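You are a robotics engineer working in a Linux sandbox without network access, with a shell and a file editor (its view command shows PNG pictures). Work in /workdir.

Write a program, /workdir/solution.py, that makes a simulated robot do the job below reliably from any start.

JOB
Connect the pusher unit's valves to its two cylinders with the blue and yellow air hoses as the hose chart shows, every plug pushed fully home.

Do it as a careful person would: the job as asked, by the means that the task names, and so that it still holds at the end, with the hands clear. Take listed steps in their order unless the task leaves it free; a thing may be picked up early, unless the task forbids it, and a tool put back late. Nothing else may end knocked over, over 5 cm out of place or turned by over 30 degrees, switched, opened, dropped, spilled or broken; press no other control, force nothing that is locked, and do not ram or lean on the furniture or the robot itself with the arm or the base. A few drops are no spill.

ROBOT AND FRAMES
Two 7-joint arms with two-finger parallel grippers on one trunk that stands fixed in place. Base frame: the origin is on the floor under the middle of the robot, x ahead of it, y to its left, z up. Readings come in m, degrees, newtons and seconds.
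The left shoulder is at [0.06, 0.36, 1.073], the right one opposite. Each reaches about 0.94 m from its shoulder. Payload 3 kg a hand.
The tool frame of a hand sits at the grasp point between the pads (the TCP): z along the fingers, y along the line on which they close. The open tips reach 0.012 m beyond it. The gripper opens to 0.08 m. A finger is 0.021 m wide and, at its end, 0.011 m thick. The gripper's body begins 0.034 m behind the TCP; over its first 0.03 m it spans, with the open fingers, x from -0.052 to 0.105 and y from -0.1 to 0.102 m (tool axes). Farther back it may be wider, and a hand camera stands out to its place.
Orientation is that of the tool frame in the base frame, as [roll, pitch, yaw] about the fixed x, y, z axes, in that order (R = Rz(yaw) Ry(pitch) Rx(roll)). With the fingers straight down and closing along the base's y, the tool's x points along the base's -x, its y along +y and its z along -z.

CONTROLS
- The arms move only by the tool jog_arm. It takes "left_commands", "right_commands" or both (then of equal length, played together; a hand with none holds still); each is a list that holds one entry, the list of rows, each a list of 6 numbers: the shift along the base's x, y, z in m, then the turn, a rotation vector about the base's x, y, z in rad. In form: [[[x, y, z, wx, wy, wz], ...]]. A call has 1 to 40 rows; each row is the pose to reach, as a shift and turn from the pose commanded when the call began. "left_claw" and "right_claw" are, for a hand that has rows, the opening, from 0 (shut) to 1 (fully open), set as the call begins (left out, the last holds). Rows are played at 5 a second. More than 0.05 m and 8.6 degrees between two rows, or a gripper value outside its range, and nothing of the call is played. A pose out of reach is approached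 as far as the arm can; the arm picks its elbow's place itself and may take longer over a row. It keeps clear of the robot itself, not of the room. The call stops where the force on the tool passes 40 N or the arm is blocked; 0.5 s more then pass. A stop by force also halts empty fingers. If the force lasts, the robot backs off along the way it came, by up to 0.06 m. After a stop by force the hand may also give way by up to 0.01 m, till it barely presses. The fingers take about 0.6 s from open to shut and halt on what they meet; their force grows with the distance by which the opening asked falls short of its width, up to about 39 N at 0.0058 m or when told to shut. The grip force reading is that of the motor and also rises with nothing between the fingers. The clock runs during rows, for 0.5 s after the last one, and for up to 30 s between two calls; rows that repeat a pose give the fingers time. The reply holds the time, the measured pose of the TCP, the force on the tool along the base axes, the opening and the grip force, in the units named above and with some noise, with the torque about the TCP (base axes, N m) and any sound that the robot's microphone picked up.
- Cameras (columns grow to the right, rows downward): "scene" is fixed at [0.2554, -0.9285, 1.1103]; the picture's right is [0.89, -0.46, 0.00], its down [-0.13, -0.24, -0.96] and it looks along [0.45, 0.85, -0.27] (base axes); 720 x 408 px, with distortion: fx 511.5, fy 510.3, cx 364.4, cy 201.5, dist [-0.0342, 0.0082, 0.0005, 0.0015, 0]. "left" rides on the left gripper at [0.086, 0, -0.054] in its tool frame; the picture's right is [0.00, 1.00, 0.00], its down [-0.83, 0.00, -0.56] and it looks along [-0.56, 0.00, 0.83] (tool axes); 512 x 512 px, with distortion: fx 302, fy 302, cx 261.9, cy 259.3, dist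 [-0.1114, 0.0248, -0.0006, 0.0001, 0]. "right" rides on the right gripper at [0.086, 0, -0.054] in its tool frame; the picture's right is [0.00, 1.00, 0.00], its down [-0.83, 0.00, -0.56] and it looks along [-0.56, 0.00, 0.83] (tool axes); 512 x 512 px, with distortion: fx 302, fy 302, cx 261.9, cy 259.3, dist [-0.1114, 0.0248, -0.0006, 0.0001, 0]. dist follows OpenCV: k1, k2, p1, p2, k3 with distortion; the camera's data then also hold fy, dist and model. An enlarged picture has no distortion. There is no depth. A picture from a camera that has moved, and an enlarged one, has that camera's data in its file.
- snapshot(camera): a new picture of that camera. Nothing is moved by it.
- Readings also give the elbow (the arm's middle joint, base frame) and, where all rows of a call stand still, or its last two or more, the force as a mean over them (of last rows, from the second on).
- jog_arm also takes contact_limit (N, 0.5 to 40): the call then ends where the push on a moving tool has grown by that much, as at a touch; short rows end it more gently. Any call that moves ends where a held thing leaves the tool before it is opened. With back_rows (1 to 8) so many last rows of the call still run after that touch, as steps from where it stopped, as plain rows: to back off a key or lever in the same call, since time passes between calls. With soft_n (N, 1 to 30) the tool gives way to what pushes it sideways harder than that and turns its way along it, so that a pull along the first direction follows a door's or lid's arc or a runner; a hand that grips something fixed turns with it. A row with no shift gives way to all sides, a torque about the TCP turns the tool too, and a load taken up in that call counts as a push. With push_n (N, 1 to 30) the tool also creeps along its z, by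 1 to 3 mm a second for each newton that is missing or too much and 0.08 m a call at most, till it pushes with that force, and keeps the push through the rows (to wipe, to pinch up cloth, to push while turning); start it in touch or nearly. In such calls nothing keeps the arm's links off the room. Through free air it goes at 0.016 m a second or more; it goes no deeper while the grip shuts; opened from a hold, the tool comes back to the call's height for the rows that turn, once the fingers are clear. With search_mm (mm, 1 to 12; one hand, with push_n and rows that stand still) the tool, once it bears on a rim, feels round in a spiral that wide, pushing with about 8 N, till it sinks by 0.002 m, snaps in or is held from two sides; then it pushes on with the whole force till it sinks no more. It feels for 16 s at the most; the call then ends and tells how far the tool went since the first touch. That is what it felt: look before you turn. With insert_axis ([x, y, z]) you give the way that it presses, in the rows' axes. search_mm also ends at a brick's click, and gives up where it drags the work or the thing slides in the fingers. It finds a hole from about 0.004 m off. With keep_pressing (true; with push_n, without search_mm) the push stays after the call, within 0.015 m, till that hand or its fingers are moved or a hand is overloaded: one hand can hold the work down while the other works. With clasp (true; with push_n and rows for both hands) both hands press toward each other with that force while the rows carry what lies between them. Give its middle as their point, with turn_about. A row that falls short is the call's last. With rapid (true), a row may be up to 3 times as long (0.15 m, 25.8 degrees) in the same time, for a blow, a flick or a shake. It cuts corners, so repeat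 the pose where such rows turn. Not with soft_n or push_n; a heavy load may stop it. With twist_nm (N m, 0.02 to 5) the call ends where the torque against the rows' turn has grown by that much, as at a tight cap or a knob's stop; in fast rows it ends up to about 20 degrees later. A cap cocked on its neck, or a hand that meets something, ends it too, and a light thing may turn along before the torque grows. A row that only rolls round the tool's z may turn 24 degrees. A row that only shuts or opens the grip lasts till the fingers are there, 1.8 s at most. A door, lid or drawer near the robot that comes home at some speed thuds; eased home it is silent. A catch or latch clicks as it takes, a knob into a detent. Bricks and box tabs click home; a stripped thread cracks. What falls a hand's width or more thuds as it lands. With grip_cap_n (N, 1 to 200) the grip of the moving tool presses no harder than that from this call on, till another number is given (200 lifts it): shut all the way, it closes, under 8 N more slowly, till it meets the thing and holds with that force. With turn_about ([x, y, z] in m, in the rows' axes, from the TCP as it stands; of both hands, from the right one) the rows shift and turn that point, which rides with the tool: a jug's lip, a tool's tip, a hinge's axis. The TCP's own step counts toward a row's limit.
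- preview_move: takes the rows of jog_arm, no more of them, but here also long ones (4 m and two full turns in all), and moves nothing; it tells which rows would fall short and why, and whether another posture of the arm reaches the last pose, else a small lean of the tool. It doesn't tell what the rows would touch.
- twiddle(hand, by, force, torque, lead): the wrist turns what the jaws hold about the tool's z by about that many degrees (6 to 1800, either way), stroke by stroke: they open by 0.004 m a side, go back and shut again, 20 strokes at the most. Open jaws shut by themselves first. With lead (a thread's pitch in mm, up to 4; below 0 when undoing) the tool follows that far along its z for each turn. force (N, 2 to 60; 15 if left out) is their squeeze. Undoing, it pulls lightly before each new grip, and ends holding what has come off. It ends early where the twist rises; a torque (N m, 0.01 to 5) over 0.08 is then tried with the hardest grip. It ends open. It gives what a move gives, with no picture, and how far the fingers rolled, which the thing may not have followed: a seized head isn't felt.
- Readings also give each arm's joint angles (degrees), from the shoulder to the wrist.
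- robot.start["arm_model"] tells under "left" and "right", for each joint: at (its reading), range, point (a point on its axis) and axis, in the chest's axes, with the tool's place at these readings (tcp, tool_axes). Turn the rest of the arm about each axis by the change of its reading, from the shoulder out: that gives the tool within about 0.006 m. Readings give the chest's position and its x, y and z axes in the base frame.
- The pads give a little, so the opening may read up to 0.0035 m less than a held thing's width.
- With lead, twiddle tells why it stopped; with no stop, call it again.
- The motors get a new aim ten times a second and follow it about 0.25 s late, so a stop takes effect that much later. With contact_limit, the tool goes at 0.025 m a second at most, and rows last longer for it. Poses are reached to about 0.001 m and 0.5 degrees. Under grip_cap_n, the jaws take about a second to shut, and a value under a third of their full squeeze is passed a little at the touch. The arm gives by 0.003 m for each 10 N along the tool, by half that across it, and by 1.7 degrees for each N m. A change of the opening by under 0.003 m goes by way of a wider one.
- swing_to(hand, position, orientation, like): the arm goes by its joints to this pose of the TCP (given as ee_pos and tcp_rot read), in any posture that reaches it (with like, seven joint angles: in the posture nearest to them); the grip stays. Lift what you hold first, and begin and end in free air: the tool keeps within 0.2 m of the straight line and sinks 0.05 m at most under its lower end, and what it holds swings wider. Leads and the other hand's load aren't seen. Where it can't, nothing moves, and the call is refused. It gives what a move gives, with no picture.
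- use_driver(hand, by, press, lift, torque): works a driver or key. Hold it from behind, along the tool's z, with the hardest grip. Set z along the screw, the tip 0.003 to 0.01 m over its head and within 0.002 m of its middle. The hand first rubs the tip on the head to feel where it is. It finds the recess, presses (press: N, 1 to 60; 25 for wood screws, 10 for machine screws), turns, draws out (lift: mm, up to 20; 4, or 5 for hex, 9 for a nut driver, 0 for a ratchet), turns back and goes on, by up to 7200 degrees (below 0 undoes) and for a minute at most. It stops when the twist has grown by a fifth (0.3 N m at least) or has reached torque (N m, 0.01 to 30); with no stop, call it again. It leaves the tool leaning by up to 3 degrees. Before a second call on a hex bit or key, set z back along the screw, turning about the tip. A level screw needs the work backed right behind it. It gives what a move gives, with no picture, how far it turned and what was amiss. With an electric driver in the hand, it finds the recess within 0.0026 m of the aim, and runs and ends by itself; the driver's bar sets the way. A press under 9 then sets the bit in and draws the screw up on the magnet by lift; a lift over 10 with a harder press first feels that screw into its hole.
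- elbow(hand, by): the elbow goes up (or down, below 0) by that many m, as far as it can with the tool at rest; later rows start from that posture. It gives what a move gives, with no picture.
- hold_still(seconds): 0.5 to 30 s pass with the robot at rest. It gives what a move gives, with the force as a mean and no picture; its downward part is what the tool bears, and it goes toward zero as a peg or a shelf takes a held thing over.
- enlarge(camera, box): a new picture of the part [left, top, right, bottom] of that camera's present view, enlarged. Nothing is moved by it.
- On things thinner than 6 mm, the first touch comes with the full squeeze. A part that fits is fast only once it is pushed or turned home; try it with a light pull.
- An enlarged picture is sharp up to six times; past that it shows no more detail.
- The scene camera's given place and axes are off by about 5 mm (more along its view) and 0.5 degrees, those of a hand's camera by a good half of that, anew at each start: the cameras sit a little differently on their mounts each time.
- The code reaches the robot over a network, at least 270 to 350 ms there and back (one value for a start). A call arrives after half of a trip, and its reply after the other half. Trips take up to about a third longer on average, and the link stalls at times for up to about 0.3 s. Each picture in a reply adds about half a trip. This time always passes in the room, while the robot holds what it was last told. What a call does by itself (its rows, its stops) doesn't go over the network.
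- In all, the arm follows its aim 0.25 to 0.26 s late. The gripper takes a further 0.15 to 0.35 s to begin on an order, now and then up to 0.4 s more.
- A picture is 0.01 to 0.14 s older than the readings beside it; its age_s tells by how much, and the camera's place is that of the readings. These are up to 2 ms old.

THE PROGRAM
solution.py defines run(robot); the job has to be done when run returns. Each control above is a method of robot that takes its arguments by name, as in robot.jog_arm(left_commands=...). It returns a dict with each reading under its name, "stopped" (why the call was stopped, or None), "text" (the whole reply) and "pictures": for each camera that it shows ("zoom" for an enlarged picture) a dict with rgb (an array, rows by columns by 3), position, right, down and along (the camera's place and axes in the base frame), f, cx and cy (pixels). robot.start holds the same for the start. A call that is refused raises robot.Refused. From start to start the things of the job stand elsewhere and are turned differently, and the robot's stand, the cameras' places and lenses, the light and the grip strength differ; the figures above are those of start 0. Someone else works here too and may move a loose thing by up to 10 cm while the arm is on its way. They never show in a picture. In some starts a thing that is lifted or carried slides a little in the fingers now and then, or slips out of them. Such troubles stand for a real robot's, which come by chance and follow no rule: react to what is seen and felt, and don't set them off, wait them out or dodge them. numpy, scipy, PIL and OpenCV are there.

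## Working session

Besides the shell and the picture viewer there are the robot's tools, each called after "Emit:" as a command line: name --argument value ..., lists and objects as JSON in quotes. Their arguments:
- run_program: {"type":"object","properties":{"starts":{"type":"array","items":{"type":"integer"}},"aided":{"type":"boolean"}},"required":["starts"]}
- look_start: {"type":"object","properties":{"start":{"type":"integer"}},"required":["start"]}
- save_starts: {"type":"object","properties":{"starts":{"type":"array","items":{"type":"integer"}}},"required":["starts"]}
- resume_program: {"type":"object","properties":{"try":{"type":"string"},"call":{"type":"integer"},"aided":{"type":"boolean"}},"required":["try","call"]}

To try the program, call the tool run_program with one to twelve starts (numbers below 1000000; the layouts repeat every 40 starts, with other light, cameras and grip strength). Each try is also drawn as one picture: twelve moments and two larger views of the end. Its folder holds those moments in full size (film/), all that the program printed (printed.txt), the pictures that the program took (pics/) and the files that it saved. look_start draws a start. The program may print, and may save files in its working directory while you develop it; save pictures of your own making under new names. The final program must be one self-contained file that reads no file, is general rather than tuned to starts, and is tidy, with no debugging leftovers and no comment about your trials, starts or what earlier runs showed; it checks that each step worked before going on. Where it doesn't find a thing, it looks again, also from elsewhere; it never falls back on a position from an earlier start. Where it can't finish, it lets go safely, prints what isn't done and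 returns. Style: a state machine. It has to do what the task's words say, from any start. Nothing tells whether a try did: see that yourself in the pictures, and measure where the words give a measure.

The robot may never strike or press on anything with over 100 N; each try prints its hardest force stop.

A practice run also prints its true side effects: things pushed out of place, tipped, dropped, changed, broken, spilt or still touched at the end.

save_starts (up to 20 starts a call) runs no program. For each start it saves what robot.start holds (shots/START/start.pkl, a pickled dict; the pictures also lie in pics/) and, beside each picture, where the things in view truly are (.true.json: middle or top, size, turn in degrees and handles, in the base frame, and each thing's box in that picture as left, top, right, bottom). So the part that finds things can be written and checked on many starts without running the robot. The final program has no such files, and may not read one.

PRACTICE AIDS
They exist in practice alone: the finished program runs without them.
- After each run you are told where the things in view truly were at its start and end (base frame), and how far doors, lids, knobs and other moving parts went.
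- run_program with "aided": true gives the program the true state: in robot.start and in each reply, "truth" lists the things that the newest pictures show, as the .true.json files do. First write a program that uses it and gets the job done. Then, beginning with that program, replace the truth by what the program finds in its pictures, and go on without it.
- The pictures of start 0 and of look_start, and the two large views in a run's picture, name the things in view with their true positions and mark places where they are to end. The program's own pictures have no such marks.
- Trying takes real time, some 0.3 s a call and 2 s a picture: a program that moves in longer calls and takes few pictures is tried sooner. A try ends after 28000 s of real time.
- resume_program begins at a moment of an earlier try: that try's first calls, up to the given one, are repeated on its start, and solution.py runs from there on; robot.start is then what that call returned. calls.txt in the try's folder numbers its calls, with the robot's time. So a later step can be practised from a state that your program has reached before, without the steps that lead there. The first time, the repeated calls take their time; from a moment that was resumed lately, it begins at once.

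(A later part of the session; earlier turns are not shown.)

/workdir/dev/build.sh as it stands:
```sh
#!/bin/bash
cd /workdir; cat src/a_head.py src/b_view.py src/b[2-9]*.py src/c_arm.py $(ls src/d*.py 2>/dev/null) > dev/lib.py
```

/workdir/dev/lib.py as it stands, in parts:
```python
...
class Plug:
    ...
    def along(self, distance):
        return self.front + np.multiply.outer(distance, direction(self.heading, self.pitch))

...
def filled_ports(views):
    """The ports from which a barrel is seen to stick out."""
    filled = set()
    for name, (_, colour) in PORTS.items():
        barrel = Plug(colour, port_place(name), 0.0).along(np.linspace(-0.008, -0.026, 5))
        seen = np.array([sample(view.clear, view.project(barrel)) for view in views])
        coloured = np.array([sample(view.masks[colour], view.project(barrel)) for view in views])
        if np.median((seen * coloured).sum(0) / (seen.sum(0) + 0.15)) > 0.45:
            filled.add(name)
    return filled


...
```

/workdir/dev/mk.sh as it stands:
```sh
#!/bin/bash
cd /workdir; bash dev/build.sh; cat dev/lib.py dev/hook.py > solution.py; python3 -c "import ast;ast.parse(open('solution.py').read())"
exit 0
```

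```bash
cd /workdir; python3 - <<'EOF'
p='src/b2_hoses.py'; s=open(p).read()
s=s.replace("along(np.linspace(-0.008, -0.026, 5))","along(np.linspace(-0.013, -0.029, 5))").replace("if np.median((seen * coloured).sum(0) / (seen.sum(0) + 0.15)) > 0.45:","if np.min((seen * coloured).sum(0) / (seen.sum(0) + 0.15)) > 0.45:")
open(p,'w').write(s)
EOF
bash dev/build.sh; grep -n -A10 "^def filled_ports" dev/lib.py
S=$(python3 - <<'EOF'
import glob,random
random.seed(1); R=[r for r in sorted(glob.glob('runs/03[268]_start*')+glob.glob('runs/035_start*')) if not r.endswith(('93','54'))]
print(' '.join('%s:%d'%(r[5:],random.choice([0,1,2,3,4,5,6,7])) for r in R),'035_start63:1')
EOF
); time python3 dev/t30.py diff $S
```

```text
426:def filled_ports(views):
427-    """The ports from which a barrel is seen to stick out."""
428-    filled = set()
429-    for name, (_, colour) in PORTS.items():
430-        barrel = Plug(colour, port_place(name), 0.0).along(np.linspace(-0.013, -0.029, 5))
431-        seen = np.array([sample(view.clear, view.project(barrel)) for view in views])
432-        coloured = np.array([sample(view.masks[colour], view.project(barrel)) for view in views])
433-        if np.min((seen * coloured).sum(0) / (seen.sum(0) + 0.15)) > 0.45:
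434-            filled.add(name)
435-    return filled
436-
035_start67:7 | b1OUT:1A:45? b11 y1B:8 y2B:2BACK:9 -> b11 b1OUT:1A:15 y1B:7 y2BACK:2B:9 | 13s
035_start63:1 | b1OUT:54- b6 y6 y5 -> b5 b11 y4 y6 | 11s
43 same 41 cpu max 19
real	4m40.221s
user	8m49.481s
sys	0m15.224s
```

```bash
cd /workdir; bash dev/mk.sh; cp -r src src_040; awk 'length>120' src/*.py
```

```text
(no output)
```

Emit:
run_program --starts '[96,97,98,99,100,101,102,103,104,105,106,107]'

```text
start 96: the program ran to its end; ended at 905 s after 293 calls; force stops 0; side effects: none; picture: runs/040_start96/film.png
truly, at the start (base frame, m): blue air hose middle [0.596, -0.086, 0.743]; blue hose plug middle [0.6, 0.106, 0.747], turned 179.0 degrees; blue hose plug middle [0.594, -0.278, 0.747], turned -1.0 degrees; yellow air hose middle [0.714, -0.118, 0.745]; yellow hose plug middle [0.646, 0.062, 0.747], turned 21.0 degrees; yellow hose plug middle [0.78, -0.298, 0.747], turned -159.0 degrees; blue air hose middle [0.676, -0.284, 0.743]; blue hose plug middle [0.655, -0.094, 0.747], turned -180.0 degrees; blue hose plug middle [0.72, -0.47, 0.747], turned 15.0 degrees; yellow air hose middle [0.697, -0.193, 0.745]; yellow hose plug middle [0.726, -0.004, 0.747], turned 174.0 degrees; yellow hose plug middle [0.646, -0.377, 0.747], turned -36.0 degrees; bronze filter middle [0.705, -0.62, 0.757], turned 0.0 degrees; bronze filter middle [0.755, -0.62, 0.757], turned 0.0 degrees; bronze filter middle [0.805, -0.62, 0.757], turned 0.0 degrees; pick head body middle [0.625, -0.78, 0.769], turned -84.0 degrees
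truly, at the end (base frame, m): blue air hose middle [0.688, -0.249, 0.757]; blue hose plug middle [0.787, -0.295, 0.776], turned 89.0 degrees; blue hose plug middle [0.787, -0.198, 0.776], turned 88.0 degrees; yellow air hose middle [0.696, -0.07, 0.757]; yellow hose plug middle [0.787, -0.162, 0.776], turned -88.0 degrees; yellow hose plug middle [0.787, 0.025, 0.776], turned 96.0 degrees; blue air hose middle [0.687, -0.099, 0.758]; blue hose plug middle [0.787, -0.065, 0.776], turned -89.0 degrees; blue hose plug middle [0.787, -0.126, 0.776], turned -90.0 degrees; yellow air hose middle [0.691, -0.308, 0.761]; yellow hose plug middle [0.787, -0.385, 0.776], turned 89.0 degrees; yellow hose plug middle [0.787, -0.234, 0.776], turned 90.0 degrees; bronze filter middle [0.705, -0.62, 0.757], turned 0.0 degrees; bronze filter middle [0.755, -0.62, 0.757], turned 0.0 degrees; bronze filter middle [0.805, -0.62, 0.757], turned 0.0 degrees; pick head body middle [0.625, -0.78, 0.769], turned -84.0 degrees
Done: 1A to pusher 1 OUT.
Done: 1B to pusher 1 BACK.
Done: 2A to pusher 2 OUT.
Done: 2B to pusher 2 BACK.
 2A 2OUT p rake 2B 2BACK 1B 1BACK 1A 1OUT | real 1340

start 97: the program ran to its end; ended at 898 s after 298 calls; force stops 0; side effects: none; picture: runs/040_start97/film.png
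truly, at the start (base frame, m): blue air hose middle [0.594, -0.208, 0.745]; blue hose plug middle [0.573, -0.018, 0.747], turned -178.0 degrees; blue hose plug middle [0.635, -0.395, 0.747], turned 13.0 degrees; yellow air hose middle [0.607, -0.215, 0.743]; yellow hose plug middle [0.613, -0.024, 0.747], turned 4.0 degrees; yellow hose plug middle [0.566, -0.401, 0.747], turned 163.0 degrees; blue air hose middle [0.64, -0.116, 0.743]; blue hose plug middle [0.621, 0.075, 0.747], turned -173.0 degrees; blue hose plug middle [0.658, -0.307, 0.747], turned 6.0 degrees; yellow air hose middle [0.707, -0.178, 0.743]; yellow hose plug middle [0.693, 0.014, 0.747], turned -175.0 degrees; yellow hose plug middle [0.723, -0.369, 0.747], turned 5.0 degrees; guide pillar middle [0.7, 0.275, 0.784], turned 0.0 degrees; guide pillar middle [0.75, 0.275, 0.784], turned 0.0 degrees; cavity insert middle [0.62, 0.365, 0.752], turned 6.0 degrees; guide pillar middle [0.8, 0.275, 0.784], turned 0.0 degrees
truly, at the end (base frame, m): blue air hose middle [0.688, -0.195, 0.758]; blue hose plug middle [0.787, -0.148, 0.776], turned -90.0 degrees; blue hose plug middle [0.787, -0.245, 0.775], turned -89.0 degrees; yellow air hose middle [0.69, -0.257, 0.761]; yellow hose plug middle [0.787, -0.335, 0.776], turned 89.0 degrees; yellow hose plug middle [0.787, -0.184, 0.776], turned 92.0 degrees; blue air hose middle [0.687, -0.047, 0.757]; blue hose plug middle [0.787, -0.076, 0.776], turned 90.0 degrees; blue hose plug middle [0.787, -0.015, 0.775], turned 93.0 degrees; yellow air hose middle [0.696, -0.019, 0.757]; yellow hose plug middle [0.787, 0.075, 0.776], turned -89.0 degrees; yellow hose plug middle [0.787, -0.112, 0.776], turned -91.0 degrees; guide pillar middle [0.7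, 0.275, 0.784], turned 0.0 degrees; guide pillar middle [0.75, 0.275, 0.784], turned 0.0 degrees; guide pillar middle [0.8, 0.275, 0.784], turned 0.0 degrees; thick guide pillar middle [0.85, 0.275, 0.784], turned 0.0 degrees
Done: 1A to pusher 1 OUT.
Done: 1B to pusher 1 BACK.
Done: 2A to pusher 2 OUT.
Done: 2B to pusher 2 BACK.
 rake 1B 1BACK 1A 1OUT p p 2A 2OUT 2B 2BACK | real 1341

start 98: the program ran to its end; ended at 906 s after 295 calls; force stops 0; side effects: none; picture: runs/040_start98/film.png
truly, at the start (base frame, m): blue air hose middle [0.585, -0.063, 0.743]; blue hose plug middle [0.599, 0.129, 0.747], turned 176.0 degrees; blue hose plug middle [0.573, -0.254, 0.747], turned -4.0 degrees; yellow air hose middle [0.767, -0.15, 0.743]; yellow hose plug middle [0.772, 0.042, 0.747], turned 179.0 degrees; yellow hose plug middle [0.764, -0.342, 0.747], turned -1.0 degrees; blue air hose middle [0.675, -0.215, 0.743]; blue hose plug middle [0.676, -0.023, 0.747], turned -180.0 degrees; blue hose plug middle [0.676, -0.407, 0.747], turned 0.0 degrees; yellow air hose middle [0.746, -0.258, 0.743]; yellow hose plug middle [0.728, -0.067, 0.747], turned -174.0 degrees; yellow hose plug middle [0.766, -0.449, 0.747], turned 6.0 degrees; guide pillar middle [0.7, 0.225, 0.784], turned 0.0 degrees; guide pillar middle [0.75, 0.225, 0.784], turned 0.0 degrees; cavity insert middle [0.62, 0.315, 0.752], turned 6.0 degrees; guide pillar middle [0.8, 0.225, 0.784], turned 0.0 degrees
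truly, at the end (base frame, m): blue air hose middle [0.688, -0.244, 0.758]; blue hose plug middle [0.787, -0.198, 0.776], turned 90.0 degrees; blue hose plug middle [0.787, -0.295, 0.776], turned -87.0 degrees; yellow air hose middle [0.695, -0.071, 0.762]; yellow hose plug middle [0.787, 0.025, 0.776], turned -89.0 degrees; yellow hose plug middle [0.787, -0.162, 0.776], turned -91.0 degrees; blue air hose middle [0.687, -0.098, 0.757]; blue hose plug middle [0.787, -0.065, 0.776], turned -90.0 degrees; blue hose plug middle [0.787, -0.126, 0.776], turned -91.0 degrees; yellow air hose middle [0.691, -0.31, 0.765]; yellow hose plug middle [0.787, -0.234, 0.776], turned 88.0 degrees; yellow hose plug middle [0.787, -0.385, 0.776], turned 90.0 degrees; bronze filter middle [0.705, -0.62, 0.757], turned 0.0 degrees; bronze filter middle [0.755, -0.62, 0.757], turned 0.0 degrees; bronze filter middle [0.805, -0.62, 0.757], turned 0.0 degrees
Done: 1A to pusher 1 OUT.
Done: 1B to pusher 1 BACK.
Done: 2A to pusher 2 OUT.
Done: 2B to pusher 2 BACK.
 wipe p 2A 2OUT 1A 1OUT 2B 2BACK 1B 1BACK | real 1390

start 99: the program ran to its end; ended at 853 s after 260 calls; force stops 0; side effects: none; picture: runs/040_start99/film.png
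truly, at the start (base frame, m): blue air hose middle [0.731, -0.048, 0.745]; blue hose plug middle [0.675, 0.135, 0.747], turned -160.0 degrees; blue hose plug middle [0.774, -0.235, 0.747], turned 10.0 degrees; yellow air hose middle [0.618, -0.08, 0.743]; yellow hose plug middle [0.619, 0.112, 0.747], turned -180.0 degrees; yellow hose plug middle [0.62, -0.272, 0.747], turned 0.0 degrees; blue air hose middle [0.708, -0.079, 0.743]; blue hose plug middle [0.767, 0.103, 0.747], turned -19.0 degrees; blue hose plug middle [0.652, -0.263, 0.747], turned 165.0 degrees; yellow air hose middle [0.673, -0.058, 0.745]; yellow hose plug middle [0.659, 0.131, 0.747], turned -3.0 degrees; yellow hose plug middle [0.738, -0.235, 0.747], turned -137.0 degrees; guide pillar middle [0.7, 0.275, 0.784], turned 0.0 degrees; guide pillar middle [0.75, 0.275, 0.784], turned 0.0 degrees; guide pillar middle [0.8, 0.275, 0.784], turned 0.0 degrees; cavity insert middle [0.62, 0.365, 0.752], turned 6.0 degrees
truly, at the end (base frame, m): blue air hose middle [0.687, -0.045, 0.757]; blue hose plug middle [0.787, -0.076, 0.776], turned -89.0 degrees; blue hose plug middle [0.787, -0.015, 0.775], turned -100.0 degrees; yellow air hose middle [0.692, -0.261, 0.758]; yellow hose plug middle [0.787, -0.335, 0.776], turned 89.0 degrees; yellow hose plug middle [0.787, -0.184, 0.776], turned 89.0 degrees; blue air hose middle [0.688, -0.194, 0.758]; blue hose plug middle [0.787, -0.245, 0.776], turned -17.0 degrees; blue hose plug middle [0.787, -0.148, 0.776], turned -90.0 degrees; yellow air hose middle [0.696, -0.02, 0.759]; yellow hose plug middle [0.787, -0.112, 0.776], turned 90.0 degrees; yellow hose plug middle [0.787, 0.075, 0.776], turned 90.0 degrees; guide pillar middle [0.7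, 0.275, 0.784], turned 0.0 degrees; guide pillar middle [0.75, 0.275, 0.784], turned 0.0 degrees; guide pillar middle [0.8, 0.275, 0.784], turned 0.0 degrees; thick guide pillar middle [0.85, 0.275, 0.784], turned 0.0 degrees
Done: 1A to pusher 1 OUT.
Done: 1B to pusher 1 BACK.
Done: 2A to pusher 2 OUT.
Done: 2B to pusher 2 BACK.
 p 2B 2BACK 1B 1BACK 1A 1OUT 2A 2OUT | real 1272

start 100: the program ran to its end; ended at 900 s after 298 calls; force stops 0; side effects: none; picture: runs/040_start100/film.png
truly, at the start (base frame, m): blue air hose middle [0.601, -0.059, 0.743]; blue hose plug middle [0.612, 0.133, 0.747], turned 177.0 degrees; blue hose plug middle [0.592, -0.25, 0.747], turned -3.0 degrees; yellow air hose middle [0.613, -0.189, 0.743]; yellow hose plug middle [0.627, 0.002, 0.747], turned 176.0 degrees; yellow hose plug middle [0.602, -0.381, 0.747], turned -4.0 degrees; blue air hose middle [0.746, -0.269, 0.743]; blue hose plug middle [0.73, -0.077, 0.747], turned -175.0 degrees; blue hose plug middle [0.763, -0.46, 0.747], turned 5.0 degrees; yellow air hose middle [0.744, -0.135, 0.743]; yellow hose plug middle [0.73, 0.056, 0.747], turned -176.0 degrees; yellow hose plug middle [0.76, -0.327, 0.747], turned 5.0 degrees; bronze filter middle [0.705, -0.62, 0.757], turned 0.0 degrees; bronze filter middle [0.755, -0.62, 0.757], turned 0.0 degrees; bronze filter middle [0.805, -0.62, 0.757], turned 0.0 degrees
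truly, at the end (base frame, m): blue air hose middle [0.688, -0.246, 0.757]; blue hose plug middle [0.787, -0.198, 0.776], turned 85.0 degrees; blue hose plug middle [0.787, -0.295, 0.776], turned -95.0 degrees; yellow air hose middle [0.696, -0.071, 0.757]; yellow hose plug middle [0.787, -0.162, 0.776], turned -95.0 degrees; yellow hose plug middle [0.787, 0.025, 0.776], turned 93.0 degrees; blue air hose middle [0.687, -0.099, 0.758]; blue hose plug middle [0.787, -0.126, 0.776], turned 90.0 degrees; blue hose plug middle [0.787, -0.065, 0.775], turned 91.0 degrees; yellow air hose middle [0.692, -0.311, 0.757]; yellow hose plug middle [0.787, -0.234, 0.776], turned -85.0 degrees; yellow hose plug middle [0.787, -0.385, 0.776], turned -93.0 degrees; bronze filter middle [0.705, -0.62, 0.757], turned 0.0 degrees; bronze filter middle [0.755, -0.62, 0.757], turned 0.0 degrees; bronze filter middle [0.805, -0.62, 0.757], turned 0.0 degrees
Done: 1A to pusher 1 OUT.
Done: 1B to pusher 1 BACK.
Done: 2A to pusher 2 OUT.
Done: 2B to pusher 2 BACK.
 rake 2B 2BACK 2A 2OUT 1B 1BACK rake[descend>set_] p 1A 1OUT | real 1344

start 101: the program ran to its end; ended at 867 s after 277 calls; force stops 0; side effects: none; picture: runs/040_start101/film.png
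truly, at the start (base frame, m): blue air hose middle [0.582, -0.146, 0.743]; blue hose plug middle [0.597, 0.045, 0.747], turned 176.0 degrees; blue hose plug middle [0.57, -0.338, 0.747], turned -4.0 degrees; yellow air hose middle [0.652, -0.286, 0.743]; yellow hose plug middle [0.634, -0.095, 0.747], turned -174.0 degrees; yellow hose plug middle [0.672, -0.477, 0.747], turned 6.0 degrees; blue air hose middle [0.735, -0.113, 0.743]; blue hose plug middle [0.74, 0.079, 0.747], turned 179.0 degrees; blue hose plug middle [0.733, -0.305, 0.747], turned -1.0 degrees; yellow air hose middle [0.696, -0.225, 0.743]; yellow hose plug middle [0.717, -0.035, 0.747], turned 174.0 degrees; yellow hose plug middle [0.678, -0.417, 0.747], turned -6.0 degrees; bronze filter middle [0.705, -0.62, 0.757], turned 0.0 degrees
truly, at the end (base frame, m): blue air hose middle [0.688, -0.246, 0.757]; blue hose plug middle [0.787, -0.295, 0.776], turned 91.0 degrees; blue hose plug middle [0.787, -0.198, 0.776], turned -90.0 degrees; yellow air hose middle [0.691, -0.307, 0.761]; yellow hose plug middle [0.787, -0.234, 0.776], turned 84.0 degrees; yellow hose plug middle [0.787, -0.385, 0.776], turned -94.0 degrees; blue air hose middle [0.688, -0.095, 0.756]; blue hose plug middle [0.787, -0.126, 0.776], turned 89.0 degrees; blue hose plug middle [0.787, -0.065, 0.776], turned 91.0 degrees; yellow air hose middle [0.695, -0.07, 0.761]; yellow hose plug middle [0.787, -0.162, 0.776], turned -85.0 degrees; yellow hose plug middle [0.787, 0.025, 0.776], turned 93.0 degrees; guide pillar middle [0.7, 0.225, 0.784], turned 0.0 degrees; guide pillar middle [0.75, 0.225, 0.784], turned 0.0 degrees; guide pillar middle [0.8, 0.225, 0.784], turned 0.0 degrees; thick guide pillar middle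 [0.85, 0.225, 0.784], turned 0.0 degrees
Done: 1A to pusher 1 OUT.
Done: 1B to pusher 1 BACK.
Done: 2A to pusher 2 OUT.
Done: 2B to pusher 2 BACK.
 rake 2A 2OUT 1A 1OUT p 1B 1BACK 2B 2BACK | real 1339

start 102: the program ran to its end; ended at 812 s after 264 calls; force stops 0; side effects: none; picture: runs/040_start102/film.png
truly, at the start (base frame, m): blue air hose middle [0.575, -0.198, 0.743]; blue hose plug middle [0.578, -0.006, 0.747], turned 179.0 degrees; blue hose plug middle [0.573, -0.39, 0.747], turned -1.0 degrees; yellow air hose middle [0.712, -0.083, 0.743]; yellow hose plug middle [0.663, 0.103, 0.747], turned -165.0 degrees; yellow hose plug middle [0.762, -0.268, 0.747], turned 14.0 degrees; blue air hose middle [0.645, -0.262, 0.743]; blue hose plug middle [0.679, -0.073, 0.747], turned 170.0 degrees; blue hose plug middle [0.613, -0.451, 0.747], turned -10.0 degrees; yellow air hose middle [0.721, -0.278, 0.744]; yellow hose plug middle [0.736, -0.087, 0.747], turned -169.0 degrees; yellow hose plug middle [0.714, -0.47, 0.747], turned -2.0 degrees; guide pillar middle [0.7, 0.225, 0.784], turned 0.0 degrees; bronze filter middle [0.705, -0.62, 0.757], turned 0.0 degrees; guide pillar middle [0.75, 0.225, 0.784], turned 0.0 degrees; cavity insert middle [0.62, 0.315, 0.752], turned 6.0 degrees
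truly, at the end (base frame, m): blue air hose middle [0.688, -0.097, 0.757]; blue hose plug middle [0.787, -0.065, 0.776], turned -93.0 degrees; blue hose plug middle [0.787, -0.126, 0.776], turned 90.0 degrees; yellow air hose middle [0.695, -0.071, 0.761]; yellow hose plug middle [0.787, -0.162, 0.776], turned -86.0 degrees; yellow hose plug middle [0.787, 0.025, 0.776], turned 96.0 degrees; blue air hose middle [0.688, -0.247, 0.758]; blue hose plug middle [0.787, -0.295, 0.776], turned 90.0 degrees; blue hose plug middle [0.787, -0.198, 0.776], turned 89.0 degrees; yellow air hose middle [0.691, -0.308, 0.763]; yellow hose plug middle [0.787, -0.385, 0.775], turned -90.0 degrees; yellow hose plug middle [0.787, -0.234, 0.776], turned -90.0 degrees; bronze filter middle [0.705, -0.62, 0.757], turned 0.0 degrees; bronze filter middle [0.755, -0.62, 0.757], turned 0.0 degrees; bronze filter middle [0.805, -0.62, 0.757], turned 0.0 degrees
Done: 1A to pusher 1 OUT.
Done: 1B to pusher 1 BACK.
Done: 2A to pusher 2 OUT.
Done: 2B to pusher 2 BACK.
 1A 1OUT rake 2A 2OUT 2B 2BACK 1B 1BACK | real 1268

start 103: the program ran to its end; ended at 976 s after 304 calls; force stops 0; side effects: none; picture: runs/040_start103/film.png
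truly, at the start (base frame, m): blue air hose middle [0.708, -0.093, 0.744]; blue hose plug middle [0.661, 0.093, 0.747], turned -169.0 degrees; blue hose plug middle [0.766, -0.276, 0.747], turned 1.0 degrees; yellow air hose middle [0.651, -0.258, 0.743]; yellow hose plug middle [0.638, -0.067, 0.747], turned -176.0 degrees; yellow hose plug middle [0.665, -0.45, 0.747], turned 4.0 degrees; blue air hose middle [0.761, -0.255, 0.744]; blue hose plug middle [0.785, -0.066, 0.747], turned 168.0 degrees; blue hose plug middle [0.773, -0.446, 0.747], turned 7.0 degrees; yellow air hose middle [0.701, -0.073, 0.746]; yellow hose plug middle [0.737, 0.115, 0.747], turned -15.0 degrees; yellow hose plug middle [0.668, -0.262, 0.747], turned 171.0 degrees; guide pillar middle [0.7, 0.225, 0.784], turned 0.0 degrees; guide pillar middle [0.75, 0.225, 0.784], turned 0.0 degrees; guide pillar middle [0.8, 0.225, 0.784], turned 0.0 degrees; thick guide pillar middle [0.85, 0.225, 0.784], turned 0.0 degrees
truly, at the end (base frame, m): blue air hose middle [0.689, -0.243, 0.758]; blue hose plug middle [0.787, -0.198, 0.776], turned 91.0 degrees; blue hose plug middle [0.787, -0.295, 0.776], turned 91.0 degrees; yellow air hose middle [0.697, -0.068, 0.757]; yellow hose plug middle [0.787, 0.025, 0.776], turned -87.0 degrees; yellow hose plug middle [0.787, -0.162, 0.776], turned 92.0 degrees; blue air hose middle [0.687, -0.098, 0.758]; blue hose plug middle [0.787, -0.065, 0.776], turned -89.0 degrees; blue hose plug middle [0.787, -0.126, 0.776], turned -91.0 degrees; yellow air hose middle [0.692, -0.31, 0.758]; yellow hose plug middle [0.787, -0.385, 0.776], turned -88.0 degrees; yellow hose plug middle [0.787, -0.234, 0.776], turned -90.0 degrees; guide pillar middle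 [0.7, 0.225, 0.784], turned 0.0 degrees; guide pillar middle [0.75, 0.225, 0.784], turned 0.0 degrees; guide pillar middle [0.8, 0.225, 0.784], turned 0.0 degrees; thick guide pillar middle [0.85, 0.225, 0.784], turned 0.0 degrees
Done: 1A to pusher 1 OUT.
Done: 1B to pusher 1 BACK.
Done: 2A to pusher 2 OUT.
Done: 2B to pusher 2 BACK.
 p 2B 2BACK p 1B 1BACK rake 1A 1OUT 2A 2OUT | real 1394

start 104: the program ran to its end; ended at 1099 s after 344 calls; force stops 1, the hardest at 40 N; side effects: none; picture: runs/040_start104/film.png
truly, at the start (base frame, m): blue air hose middle [0.607, -0.074, 0.743]; blue hose plug middle [0.632, 0.117, 0.747], turned 173.0 degrees; blue hose plug middle [0.585, -0.264, 0.747], turned -7.0 degrees; yellow air hose middle [0.689, -0.269, 0.745]; yellow hose plug middle [0.764, -0.092, 0.747], turned 165.0 degrees; yellow hose plug middle [0.621, -0.448, 0.747], turned -20.0 degrees; blue air hose middle [0.675, -0.2, 0.745]; blue hose plug middle [0.67, -0.008, 0.747], turned -2.0 degrees; blue hose plug middle [0.681, -0.392, 0.747], turned -175.0 degrees; yellow air hose middle [0.718, -0.177, 0.743]; yellow hose plug middle [0.735, 0.014, 0.747], turned 172.0 degrees; yellow hose plug middle [0.705, -0.369, 0.747], turned -6.0 degrees; guide pillar middle [0.7, 0.225, 0.784], turned 0.0 degrees; guide pillar middle [0.75, 0.225, 0.784], turned 0.0 degrees; guide pillar middle [0.8, 0.225, 0.784], turned 0.0 degrees; thick guide pillar middle [0.85, 0.225, 0.784], turned 0.0 degrees
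truly, at the end (base frame, m): blue air hose middle [0.688, -0.247, 0.757]; blue hose plug middle [0.787, -0.295, 0.776], turned 90.0 degrees; blue hose plug middle [0.787, -0.198, 0.776], turned 89.0 degrees; yellow air hose middle [0.695, -0.066, 0.763]; yellow hose plug middle [0.787, -0.162, 0.776], turned 90.0 degrees; yellow hose plug middle [0.786, 0.025, 0.776], turned 89.0 degrees; blue air hose middle [0.687, -0.09, 0.757]; blue hose plug middle [0.787, -0.126, 0.776], turned 90.0 degrees; blue hose plug middle [0.787, -0.065, 0.776], turned 90.0 degrees; yellow air hose middle [0.692, -0.308, 0.763]; yellow hose plug middle [0.787, -0.385, 0.776], turned -90.0 degrees; yellow hose plug middle [0.787, -0.234, 0.776], turned -90.0 degrees; bronze filter middle [0.705, -0.62, 0.757], turned 0.0 degrees; bronze filter middle [0.755, -0.62, 0.757], turned 0.0 degrees; bronze filter middle [0.805, -0.62, 0.757], turned 0.0 degrees; pick head body middle [0.625, -0.78, 0.769], turned -84.0 degrees
Done: 1A to pusher 1 OUT.
Done: 1B to pusher 1 BACK.
Done: 2A to pusher 2 OUT.
Done: 2B to pusher 2 BACK.
 p rake 2A 2OUT p 1A 1OUT 1B[test_hold>set_] 2B 2BACK 1B 1BACK | real 1475

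start 105: the program ran to its end; ended at 1746 s after 577 calls; force stops 0; side effects: none; picture: runs/040_start105/film.png
truly, at the start (base frame, m): blue air hose middle [0.643, -0.068, 0.743]; blue hose plug middle [0.693, 0.118, 0.747], turned 166.0 degrees; blue hose plug middle [0.596, -0.254, 0.747], turned -13.0 degrees; yellow air hose middle [0.653, -0.248, 0.747]; yellow hose plug middle [0.619, -0.059, 0.747], turned 9.0 degrees; yellow hose plug middle [0.678, -0.438, 0.747], turned -171.0 degrees; blue air hose middle [0.656, -0.259, 0.744]; blue hose plug middle [0.677, -0.068, 0.747], turned -2.0 degrees; blue hose plug middle [0.616, -0.446, 0.747], turned 169.0 degrees; yellow air hose middle [0.741, -0.186, 0.743]; yellow hose plug middle [0.741, 0.006, 0.747], turned -180.0 degrees; yellow hose plug middle [0.742, -0.378, 0.747], turned 0.0 degrees; guide pillar middle [0.7, 0.225, 0.784], turned 0.0 degrees
truly, at the end (base frame, m): blue air hose middle [0.687, -0.094, 0.758]; blue hose plug middle [0.787, -0.126, 0.776], turned -88.0 degrees; blue hose plug middle [0.787, -0.065, 0.776], turned 91.0 degrees; yellow air hose middle [0.697, -0.069, 0.76]; yellow hose plug middle [0.787, 0.025, 0.776], turned 99.0 degrees; yellow hose plug middle [0.787, -0.162, 0.776], turned -88.0 degrees; blue air hose middle [0.689, -0.246, 0.757]; blue hose plug middle [0.787, -0.295, 0.776], turned -90.0 degrees; blue hose plug middle [0.787, -0.198, 0.776], turned -90.0 degrees; yellow air hose middle [0.691, -0.308, 0.762]; yellow hose plug middle [0.787, -0.234, 0.776], turned -88.0 degrees; yellow hose plug middle [0.787, -0.385, 0.776], turned -88.0 degrees; guide pillar middle [0.7, 0.225, 0.784], turned 0.0 degrees; guide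 pillar middle [0.75, 0.225, 0.784], turned 0.0 degrees; guide pillar middle [0.8, 0.225, 0.784], turned 0.0 degrees; thick guide pillar middle [0.85, 0.225, 0.784], turned 0.0 degrees
Done: 1A to pusher 1 OUT.
Done: 1B to pusher 1 BACK.
Done: 2A to pusher 2 OUT.
Done: 2B to pusher 2 BACK.
 rake 1B P 1BACK 1A 1OUT rake 2A 2OUT[descend>set_] 2OUT[descend>set_] P[descend>set_] rake 2OUT[approach>set_] 2OUT[approach>set_] P 2OUT[approach>set_] 2OUT[approach>set_] P 2OUT[approach>set_] 2OUT[approach>set_] P P P 2OUT[approach>set_] 2OUT[approach>set_] P 2OUT 2B 2BACK | real 2128

start 106: the program ran to its end; ended at 824 s after 265 calls; force stops 0; side effects: none; picture: runs/040_start106/film.png
truly, at the start (base frame, m): blue air hose middle [0.585, -0.153, 0.743]; blue hose plug middle [0.581, 0.038, 0.747], turned -179.0 degrees; blue hose plug middle [0.591, -0.345, 0.747], turned 2.0 degrees; yellow air hose middle [0.648, -0.294, 0.743]; yellow hose plug middle [0.647, -0.102, 0.747], turned -179.0 degrees; yellow hose plug middle [0.651, -0.486, 0.747], turned 1.0 degrees; blue air hose middle [0.675, -0.078, 0.743]; blue hose plug middle [0.69, 0.113, 0.747], turned 176.0 degrees; blue hose plug middle [0.662, -0.27, 0.747], turned -4.0 degrees; yellow air hose middle [0.731, -0.116, 0.743]; yellow hose plug middle [0.731, 0.076, 0.747], turned -180.0 degrees; yellow hose plug middle [0.733, -0.308, 0.747], turned 0.0 degrees; guide pillar middle [0.7, 0.225, 0.784], turned 0.0 degrees; guide pillar middle [0.75, 0.225, 0.784], turned 0.0 degrees; guide pillar middle [0.8, 0.225, 0.784], turned 0.0 degrees; thick guide pillar middle [0.85, 0.225, 0.784], turned 0.0 degrees
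truly, at the end (base frame, m): blue air hose middle [0.688, -0.097, 0.757]; blue hose plug middle [0.787, -0.065, 0.776], turned -90.0 degrees; blue hose plug middle [0.787, -0.126, 0.776], turned 90.0 degrees; yellow air hose middle [0.692, -0.308, 0.757]; yellow hose plug middle [0.787, -0.385, 0.776], turned -87.0 degrees; yellow hose plug middle [0.787, -0.234, 0.776], turned -90.0 degrees; blue air hose middle [0.689, -0.244, 0.757]; blue hose plug middle [0.787, -0.295, 0.775], turned -87.0 degrees; blue hose plug middle [0.787, -0.198, 0.776], turned -91.0 degrees; yellow air hose middle [0.696, -0.07, 0.762]; yellow hose plug middle [0.787, -0.162, 0.776], turned -90.0 degrees; yellow hose plug middle [0.787, 0.025, 0.776], turned -90.0 degrees; bronze filter middle [0.705, -0.62, 0.757], turned 0.0 degrees; bronze filter middle [0.755, -0.62, 0.757], turned 0.0 degrees; bronze filter middle [0.805, -0.62, 0.757], turned 0.0 degrees; pick head body middle [0.625, -0.78, 0.769], turned -84.0 degrees
Done: 1A to pusher 1 OUT.
Done: 1B to pusher 1 BACK.
Done: 2A to pusher 2 OUT.
Done: 2B to pusher 2 BACK.
 rake 2B 2BACK 2A 2OUT 1A 1OUT 1B 1BACK | real 1265

start 107: the program ran to its end; ended at 866 s after 277 calls; force stops 0; side effects: none; picture: runs/040_start107/film.png
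truly, at the start (base frame, m): blue air hose middle [0.612, -0.064, 0.743]; blue hose plug middle [0.633, 0.126, 0.747], turned 174.0 degrees; blue hose plug middle [0.592, -0.255, 0.747], turned -6.0 degrees; yellow air hose middle [0.607, -0.262, 0.743]; yellow hose plug middle [0.627, -0.071, 0.747], turned 174.0 degrees; yellow hose plug middle [0.589, -0.453, 0.747], turned -6.0 degrees; blue air hose middle [0.708, -0.252, 0.743]; blue hose plug middle [0.756, -0.066, 0.747], turned 168.0 degrees; blue hose plug middle [0.662, -0.438, 0.747], turned -12.0 degrees; yellow air hose middle [0.709, -0.11, 0.745]; yellow hose plug middle [0.71, 0.081, 0.747], turned 179.0 degrees; yellow hose plug middle [0.734, -0.3, 0.747], turned 12.0 degrees; guide pillar middle [0.7, 0.225, 0.784], turned 0.0 degrees; guide pillar middle [0.75, 0.225, 0.784], turned 0.0 degrees; cavity insert middle [0.62, 0.315, 0.752], turned 6.0 degrees; bronze filter middle [0.705, -0.62, 0.757], turned 0.0 degrees
truly, at the end (base frame, m): blue air hose middle [0.688, -0.097, 0.756]; blue hose plug middle [0.787, -0.065, 0.776], turned -89.0 degrees; blue hose plug middle [0.787, -0.126, 0.776], turned 90.0 degrees; yellow air hose middle [0.692, -0.311, 0.757]; yellow hose plug middle [0.787, -0.385, 0.776], turned 89.0 degrees; yellow hose plug middle [0.787, -0.234, 0.776], turned 89.0 degrees; blue air hose middle [0.688, -0.244, 0.757]; blue hose plug middle [0.787, -0.295, 0.775], turned 78.0 degrees; blue hose plug middle [0.787, -0.198, 0.776], turned -93.0 degrees; yellow air hose middle [0.695, -0.071, 0.761]; yellow hose plug middle [0.787, -0.162, 0.776], turned 89.0 degrees; yellow hose plug middle [0.787, 0.025, 0.776], turned 91.0 degrees; guide pillar middle [0.7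, 0.225, 0.784], turned 0.0 degrees; guide pillar middle [0.75, 0.225, 0.784], turned 0.0 degrees; guide pillar middle [0.8, 0.225, 0.784], turned 0.0 degrees; thick guide pillar middle [0.85, 0.225, 0.784], turned 0.0 degrees
Done: 1A to pusher 1 OUT.
Done: 1B to pusher 1 BACK.
Done: 2A to pusher 2 OUT.
Done: 2B to pusher 2 BACK.
 2B 2BACK 1A 1OUT rake 1B 1BACK p 2A 2OUT | real 1350
```

```bash
cd /workdir; grep -n -B22 -A22 "passed its limit" runs/040_start104/log.txt | cut -c1-300; echo; grep -n -A32 "pusher 1 BACK -" runs/040_start104/log.txt | tail -14 | cut -c1-300
```

```text
302-   play 197 4 -> [-0.1981, -0.2523, -0.0193] [-101.4, 20.3] at [-0.1982, -0.2522, -0.0191] [-101.4, 20.3] w 0.0122 F [0.4, -0.1, -0.5] {'right_claw': 0.0} t 617.0  
303-lift (call 197)
304-   play 198 27 -> [-0.17, -0.2522, 0.36] [-101.4, 20.0] at [-0.1717, -0.2511, 0.36] [-101.5, 20.0] w 0.0122 F [0.2, -1.0, -0.2] {'contact_limit': 8} t 633.2  
305-lay_out (call 198)
306-   play 199 34 -> [-0.1501, 0.148, 0.36] [-86.9, -6.7] at [-0.148, 0.1467, 0.3591] [-86.6, -6.8] w 0.0123 F [-0.1, -1.0, -0.6] {} t 640.9  
307-   play 200 11 -> [-0.145, 0.228, 0.32] [-84.0, -20.0] at [-0.1454, 0.2278, 0.321] [-83.9, -19.7] w 0.0122 F [0.5, -0.5, -0.1] {} t 644.0  
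308-   play 201 34 -> [-0.1452, 0.2279, 0.3007] [-83.9, -19.8] at [-0.1447, 0.2283, 0.2999] [-83.8, -19.9] w 0.0122 F [-0.7, -1.0, 0.2] {} t 651.6  
309-   play 202 34 -> [-0.1451, 0.228, 0.2804] [-84.0, -20.0] at [-0.1453, 0.2275, 0.2802] [-83.8, -20.0] w 0.0122 F [-0.5, -0.4, 0.5] {} t 659.3  
310-   play 203 9 -> [-0.145, 0.228, 0.275] [-84.0, -20.0] at [-0.1454, 0.2275, 0.2746] [-84.3, -19.9] w 0.0122 F [-0.4, 0.1, 0.4] {} t 662.0  
311-   play 204 33 -> [-0.145, -0.027, 0.04] [-48.0, 20.0] at [-0.1455, -0.0273, 0.04] [-48.2, 19.7] w 0.0117 F [0.0, -0.3, -0.5] {} t 669.5  
312-carry (call 204)
313-   play 205 8 -> [-0.073, 0.0181, 0.035] [0.0, 20.3] at [-0.0712, 0.0189, 0.0357] [-0.1, 20.6] w 0.0117 F [-0.6, -0.3, 0.0] {'contact_limit': 10} t 674.0  
314-inspect (call 205)
315-   play 206 4 -> [-0.046, 0.0181, 0.0209] [0.0, 20.3] at [-0.0474, 0.018, 0.0205] [-0.1, 20.0] w 0.0117 F [-0.2, -0.3, 0.3] {'contact_limit': 8} t 676.2  
316-   view 50 call 207
317-   held: d [-0.1, -0.0, -1.8] tip [-0.2, -0.0, -0.3] dp 6.6 q 0.59
318-line_up (call 207)
319-   play 208 4 -> [-0.0389, 0.0181, 0.012] [0.0, 15.0] at [-0.0391, 0.0175, 0.0122] [0.3, 15.2] w 0.0117 F [0.0, -0.3, 0.0] {'contact_limit': 5} t 679.6  
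320-   play 209 3 -> [-0.0389, 0.0181, 0.012] [0.0, 15.0] at [-0.0376, 0.0185, 0.0124] [-0.2, 15.1] w 0.0117 F [-1.0, -0.8, -0.1] {'contact_limit': 5} t 681.1  
321-   play 210 3 -> [-0.0389, 0.0181, 0.012] [0.0, 15.0] at [-0.0385, 0.0178, 0.0113] [-0.2, 14.8] w 0.0117 F [-0.7, -1.3, 1.0] {'contact_limit': 5} t 682.6  
322-push (call 210)
323-   play 211 27 -> [-0.0079, 0.0181, 0.012] [0.0, 15.0] at [-0.0291, 0.0176, 0.0116] [0.1, 14.9] w 0.0 F [-0.3, 1.0, 0.2] {'contact_limit': 17} t 685.3 stopped in row 10 (right hand): the held thing left the tool; the commanded pose is now the measured 
324:   play 212 2 -> [-0.0291, 0.0176, 0.0116] [0.1, 14.9] at [-0.0099, 0.0209, 0.0222] [0.3, 15.1] w 0.0 F [0.3, 0.3, 0.2] {'push_n': 24, 'search_mm': 4, 'insert_axis': [0.9999999962261971, -8.68769571070326e-05, 0.0]} t 694.1 stopped in row 2 (right hand): the force on the tool passed its limit at
325-test_hold (call 212)
326-   play 213 19 -> [-0.0239, 0.0209, 0.0222] [0.3, 15.1] at [-0.024, 0.0209, 0.0233] [0.3, 15.2] w 0.0 F [0.7, 0.1, -0.4] {'contact_limit': 5} t 698.8  
327-set_back (call 213)
328-release (call 213)
329-   play 214 4 -> [-0.024, 0.0209, 0.0233] [0.3, 15.2] at [-0.024, 0.0209, 0.0232] [0.3, 15.2] w 0.022 F [-0.2, -0.1, 0.0] {'right_claw': 0.27499999999999997} t 701.0  
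330-   play 215 7 -> [-0.024, 0.0209, 0.11] [0.3, 15.2] at [-0.0234, 0.0195, 0.1093] [0.3, 15.2] w 0.022 F [-0.1, 0.6, -1.1] {} t 703.3  
331-survey (call 215)
332-   play 216 8 -> [-0.17, 0.22, 0.235] [0.0, 0.0] at [-0.1669, 0.2184, 0.2357] [-0.1, -0.1] w 0.0802 F [0.5, 1.0, 0.1] {'right_claw': 1.0} t 705.9  
333-   view 51 call 217
334-   play 218 5 -> [-0.1, 0.08, 0.21] [0.0, -15.0] at [-0.1045, 0.082, 0.2078] [-0.1, -15.0] w 0.0802 F [-0.1, -1.2, -0.8] {'right_claw': 1.0} t 708.4  
335-   view 52 call 219
336-   play 220 6 -> [-0.1, -0.08, 0.21] [0.0, -15.0] at [-0.0998, -0.0774, 0.2112] [-0.0, -14.9] w 0.0802 F [-0.6, 0.3, 0.3] {'right_claw': 1.0} t 711.2  
337-   view 53 call 221
338-   play 222 6 -> [-0.17, -0.22, 0.235] [0.0, 0.0] at [-0.1701, -0.2216, 0.2372] [0.4, -0.2] w 0.0802 F [0.2, 0.6, 0.8] {'right_claw': 1.0} t 714.0  
339-   view 54 call 223
340-   hoses [(0, ('2A', 'pusher 2 OUT'), 15, False, True), (0, ('pusher 1 OUT', '1A'), 18, False, True), (1, (None, None), 9, False, True), (1, (None, None), 10, False, True)] cpu 12.1
341-plan (call 223)
342-   step connect 1 (None, None) 2 [-0.135, -0.365, -0.02, -85.157, 20.0] [-0.135, -0.365, -0.02, -85.157, 20.0] 2B -0.14 cpu 0.0
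343-approach (call 223)
344-   play 224 12 -> [-0.1351, -0.3645, 0.11] [-85.2, 20.0] at [-0.1351, -0.3653, 0.108] [-85.3, 20.0] w 0.0219 F [0.0, -0.5, 0.6] {'right_claw': 0.27499999999999997} t 729.9  
345-   play 225 6 -> [-0.1351, -0.3645, 0.0299] [-85.2, 20.0] at [-0.1354, -0.3637, 0.0305] [-85.3, 20.0] w 0.0219 F [-0.6, 0.3, 0.2] {} t 731.9  
346-   view 55 call 226

505-line_up (call 329)
506-   play 330 4 -> [-0.0404, 0.205, 0.0074] [0.0, 22.5] at [-0.0397, 0.2038, 0.0059] [0.0, 22.5] w 0.0122 F [0.1, 1.1, -0.2] {'contact_limit': 5} t 1066.0  
507-   play 331 3 -> [-0.0404, 0.205, 0.0074] [0.0, 22.5] at [-0.04, 0.2052, 0.0075] [0.0, 22.5] w 0.0121 F [1.0, -0.1, 0.7] {'contact_limit': 5} t 1067.5  
508-push (call 331)
509-   play 332 27 -> [-0.0094, 0.205, 0.0074] [0.0, 22.5] at [-0.0296, 0.206, 0.0077] [-0.4, 22.2] w 0.0121 F [-0.4, -0.9, 0.7] {'contact_limit': 17} t 1071.3 stopped in row 15 (right hand): the force on the tool changed by as much as was asked; the commanded 
510-   play 333 2 -> [-0.0296, 0.206, 0.0077] [-0.4, 22.2] at [-0.0229, 0.2058, 0.0113] [0.8, 21.2] w 0.0121 F [2.9, 1.1, -0.1] {'push_n': 24, 'search_mm': 4, 'insert_axis': [0.9999999962261971, -8.68769571070326e-05, 0.0]} t 1081.8 stopped in row 2 (right hand): it sank and bears again, or is held 
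511-test_hold (call 333)
512-   play 334 19 -> [-0.0369, 0.2058, 0.0113] [0.8, 21.2] at [-0.0229, 0.2057, 0.0112] [0.8, 21.5] w 0.0121 F [-0.7, 0.5, 0.3] {'contact_limit': 5} t 1083.3 stopped in row 3 (right hand): the force on the tool changed by as much as was asked; the commanded  
513-release (call 334)
514-   play 335 4 -> [-0.0229, 0.2057, 0.0112] [0.8, 21.5] at [-0.0232, 0.2063, 0.0113] [0.7, 20.9] w 0.0224 F [0.6, -0.3, -0.5] {'right_claw': 0.27499999999999997} t 1085.3  
515-   play 336 8 -> [-0.0232, 0.2063, 0.11] [0.7, 20.9] at [-0.0219, 0.205, 0.1076] [0.7, 20.9] w 0.0224 F [-0.1, 0.3, 0.4] {} t 1087.8  
516-survey (call 336)
517-   play 337 6 -> [-0.17, 0.22, 0.235] [0.0, 0.0] at [-0.1729, 0.2202, 0.2384] [-0.1, 0.2] w 0.08 F [0.3, -0.1, 0.1] {'right_claw': 1.0} t 1089.9  
518-   view 75 call 338
```

```bash
cd /workdir; grep -n "step \|fit:\|^set_back" runs/040_start105/log.txt | cut -c1-200 | tail -48; python3 dev/logv.py runs/040_start105 7 26
```

```text
134:   step connect 1 ('1B', None) 32 [-0.208, 0.288, -0.02, 102.284, 20.0] [-0.208, 0.288, -0.02, 102.284, 20.0] pusher 1 BACK -0.47 cpu 0.0
139:   fit: d [-1.8, 1.7, 0.0] tip [-1.8, 1.6, 0.0] dh -0.3 dp 0.0 q 0.91
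174:   step connect 0 (None, None) 2 [-0.111, 0.286, -0.02, 64.198, 20.0] [-0.111, 0.286, -0.02, 64.198, 20.0] 1A -0.55 cpu 0.1
179:   fit: d [-2.3, 1.4, 0.0] tip [-2.3, 1.4, 0.0] dh -0.3 dp 0.0 q 0.93
223:   step connect 0 ('1A', None) 32 [-0.16, 0.331, -0.02, 84.614, 20.0] [-0.16, 0.331, -0.02, 84.614, 20.0] pusher 1 OUT -0.19 cpu 0.0
228:   fit: d [-1.7, 1.7, 0.0] tip [-1.7, 1.6, 0.0] dh -0.6 dp 0.0 q 0.92
264:   step rake 1 (None, None) 18 [-0.134, 0.004, -0.02, -4.262, 20.0] [-0.195, 0.009, -0.02, -4.262, 20.0] None 1.37 cpu 2.9
288:   step connect 0 (None, None) 2 [-0.176, -0.251, -0.02, -81.45, 20.0] [-0.176, -0.251, -0.02, -81.45, 20.0] 2A -0.10 cpu 0.0
293:   fit: d [-1.2, -0.0, 0.0] tip [-1.2, -0.0, 0.0] dh -0.0 dp 0.0 q 0.86
337:   step connect 0 ('2A', None) 32 [-0.158, -0.293, -0.02, -83.263, 20.0] [-0.158, -0.293, -0.02, -83.263, 20.0] pusher 2 OUT -0.00 cpu 0.0
342:   fit: d [-1.5, -0.0, 0.0] tip [-1.5, -0.0, 0.0] dh 0.0 dp 0.0 q 0.84
349:set_back (call 229)
363:   step connect 0 ('2A', None) 32 [-0.158, -0.293, -0.02, -83.199, 20.0] [-0.158, -0.293, -0.02, -83.199, 20.0] pusher 2 OUT -0.50 cpu 0.0
368:   fit: d [-1.3, -0.1, 0.0] tip [-1.3, -0.1, 0.0] dh -0.0 dp 0.0 q 0.85
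375:set_back (call 246)
389:   step shift 0 ('2A', None) 32 [-0.158, -0.293, -0.02, -83.027, 20.0] [-0.202, -0.264, -0.02, -82.513, 20.0] None 0.78 cpu 2.1
400:set_back (call 263)
414:   step rake 0 ('2A', None) 27 [-0.145, -0.236, -0.02, -7.093, 20.0] [-0.195, -0.229, -0.02, -7.093, 20.0] None 0.68 cpu 2.1
437:   step connect 0 ('2A', None) 32 [-0.216, -0.283, -0.02, -105.236, 20.0] [-0.216, -0.283, -0.02, -105.236, 20.0] pusher 2 OUT -0.00 cpu 0.0
440:set_back (call 288)
454:   step connect 0 ('2A', None) 32 [-0.216, -0.283, -0.02, -104.991, 20.0] [-0.216, -0.283, -0.02, -104.991, 20.0] pusher 2 OUT -0.50 cpu 0.0
457:set_back (call 298)
471:   step shift 0 ('2A', None) 32 [-0.216, -0.283, -0.023, 74.565, 0.0] [-0.167, -0.274, -0.023, 108.059, 0.0] None 0.73 cpu 1.6
500:   step connect 0 ('2A', None) 32 [-0.168, -0.279, -0.02, -82.414, 20.0] [-0.168, -0.279, -0.02, -82.414, 20.0] pusher 2 OUT -0.00 cpu 0.0
505:   fit: d [-1.5, 0.1, 0.0] tip [-1.5, -0.0, 0.0] dh -0.5 dp 0.0 q 0.85
507:set_back (call 330)
521:   step connect 0 ('2A', None) 32 [-0.168, -0.278, -0.02, -83.145, 20.0] [-0.168, -0.278, -0.02, -83.145, 20.0] pusher 2 OUT -0.50 cpu 0.0
526:   fit: d [-1.2, 0.2, 0.0] tip [-1.2, 0.3, 0.0] dh 0.2 dp 0.0 q 0.84
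528:set_back (call 343)
542:   step shift 0 ('2A', None) 32 [-0.168, -0.278, -0.023, -82.923, 0.0] [-0.213, -0.255, -0.023, -84.296, 0.0] None 0.76 cpu 3.0
571:   step connect 0 ('2A', None) 32 [-0.216, -0.258, -0.02, -93.665, 20.0] [-0.216, -0.258, -0.02, -93.665, 20.0] pusher 2 OUT -0.00 cpu 0.0
575:set_back (call 373)
589:   step connect 0 ('2A', None) 32 [-0.216, -0.258, -0.02, -93.883, 20.0] [-0.216, -0.258, -0.02, -93.883, 20.0] pusher 2 OUT -0.50 cpu 0.0
593:set_back (call 384)
607:   step shift 0 ('2A', None) 32 [-0.216, -0.258, -0.02, 86.291, 20.0] [-0.167, -0.268, -0.02, 109.362, 20.0] None 0.67 cpu 1.7
635:   step shift 0 ('2A', None) 32 [-0.168, -0.272, -0.023, -80.442, 0.0] [-0.215, -0.258, -0.023, -86.564, 0.0] None 0.62 cpu 2.7
665:   step shift 0 ('2A', None) 32 [-0.218, -0.26, -0.02, 83.975, 20.0] [-0.186, -0.3, -0.02, 87.344, 20.0] None 0.55 cpu 1.8
695:   step connect 0 ('2A', None) 32 [-0.185, -0.297, -0.02, -101.487, 20.0] [-0.185, -0.297, -0.02, -101.487, 20.0] pusher 2 OUT -0.00 cpu 0.0
699:set_back (call 453)
713:   step connect 0 ('2A', None) 32 [-0.185, -0.297, -0.02, -99.981, 20.0] [-0.185, -0.297, -0.02, -99.981, 20.0] pusher 2 OUT -0.50 cpu 0.0
717:set_back (call 464)
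731:   step shift 0 ('2A', None) 32 [-0.185, -0.297, -0.02, 80.023, 20.0] [-0.133, -0.294, -0.02, 110.121, 20.0] None 0.65 cpu 1.8
761:   step connect 0 ('2A', None) 32 [-0.134, -0.294, -0.02, -73.429, 20.0] [-0.134, -0.294, -0.02, -73.429, 20.0] pusher 2 OUT -0.00 cpu 0.0
766:   fit: d [-1.3, -0.1, 0.0] tip [-1.3, -0.1, 0.0] dh -0.1 dp 0.0 q 0.85
801:   step connect 1 (None, None) 2 [-0.192, 0.181, -0.02, 92.51, 20.0] [-0.192, 0.181, -0.02, 92.51, 20.0] 2B -0.10 cpu 0.0
806:   fit: d [-1.6, 1.7, 0.0] tip [-1.6, 1.6, 0.0] dh -0.5 dp 0.0 q 0.92
851:   step connect 1 ('2B', None) 32 [-0.144, -0.336, -0.02, -80.376, 20.0] [-0.144, -0.336, -0.02, -80.376, 20.0] pusher 2 BACK -0.00 cpu 0.0
856:   fit: d [-1.6, 0.0, 0.0] tip [-1.6, 0.0, 0.0] dh 0.0 dp 0.0 q 0.91
```

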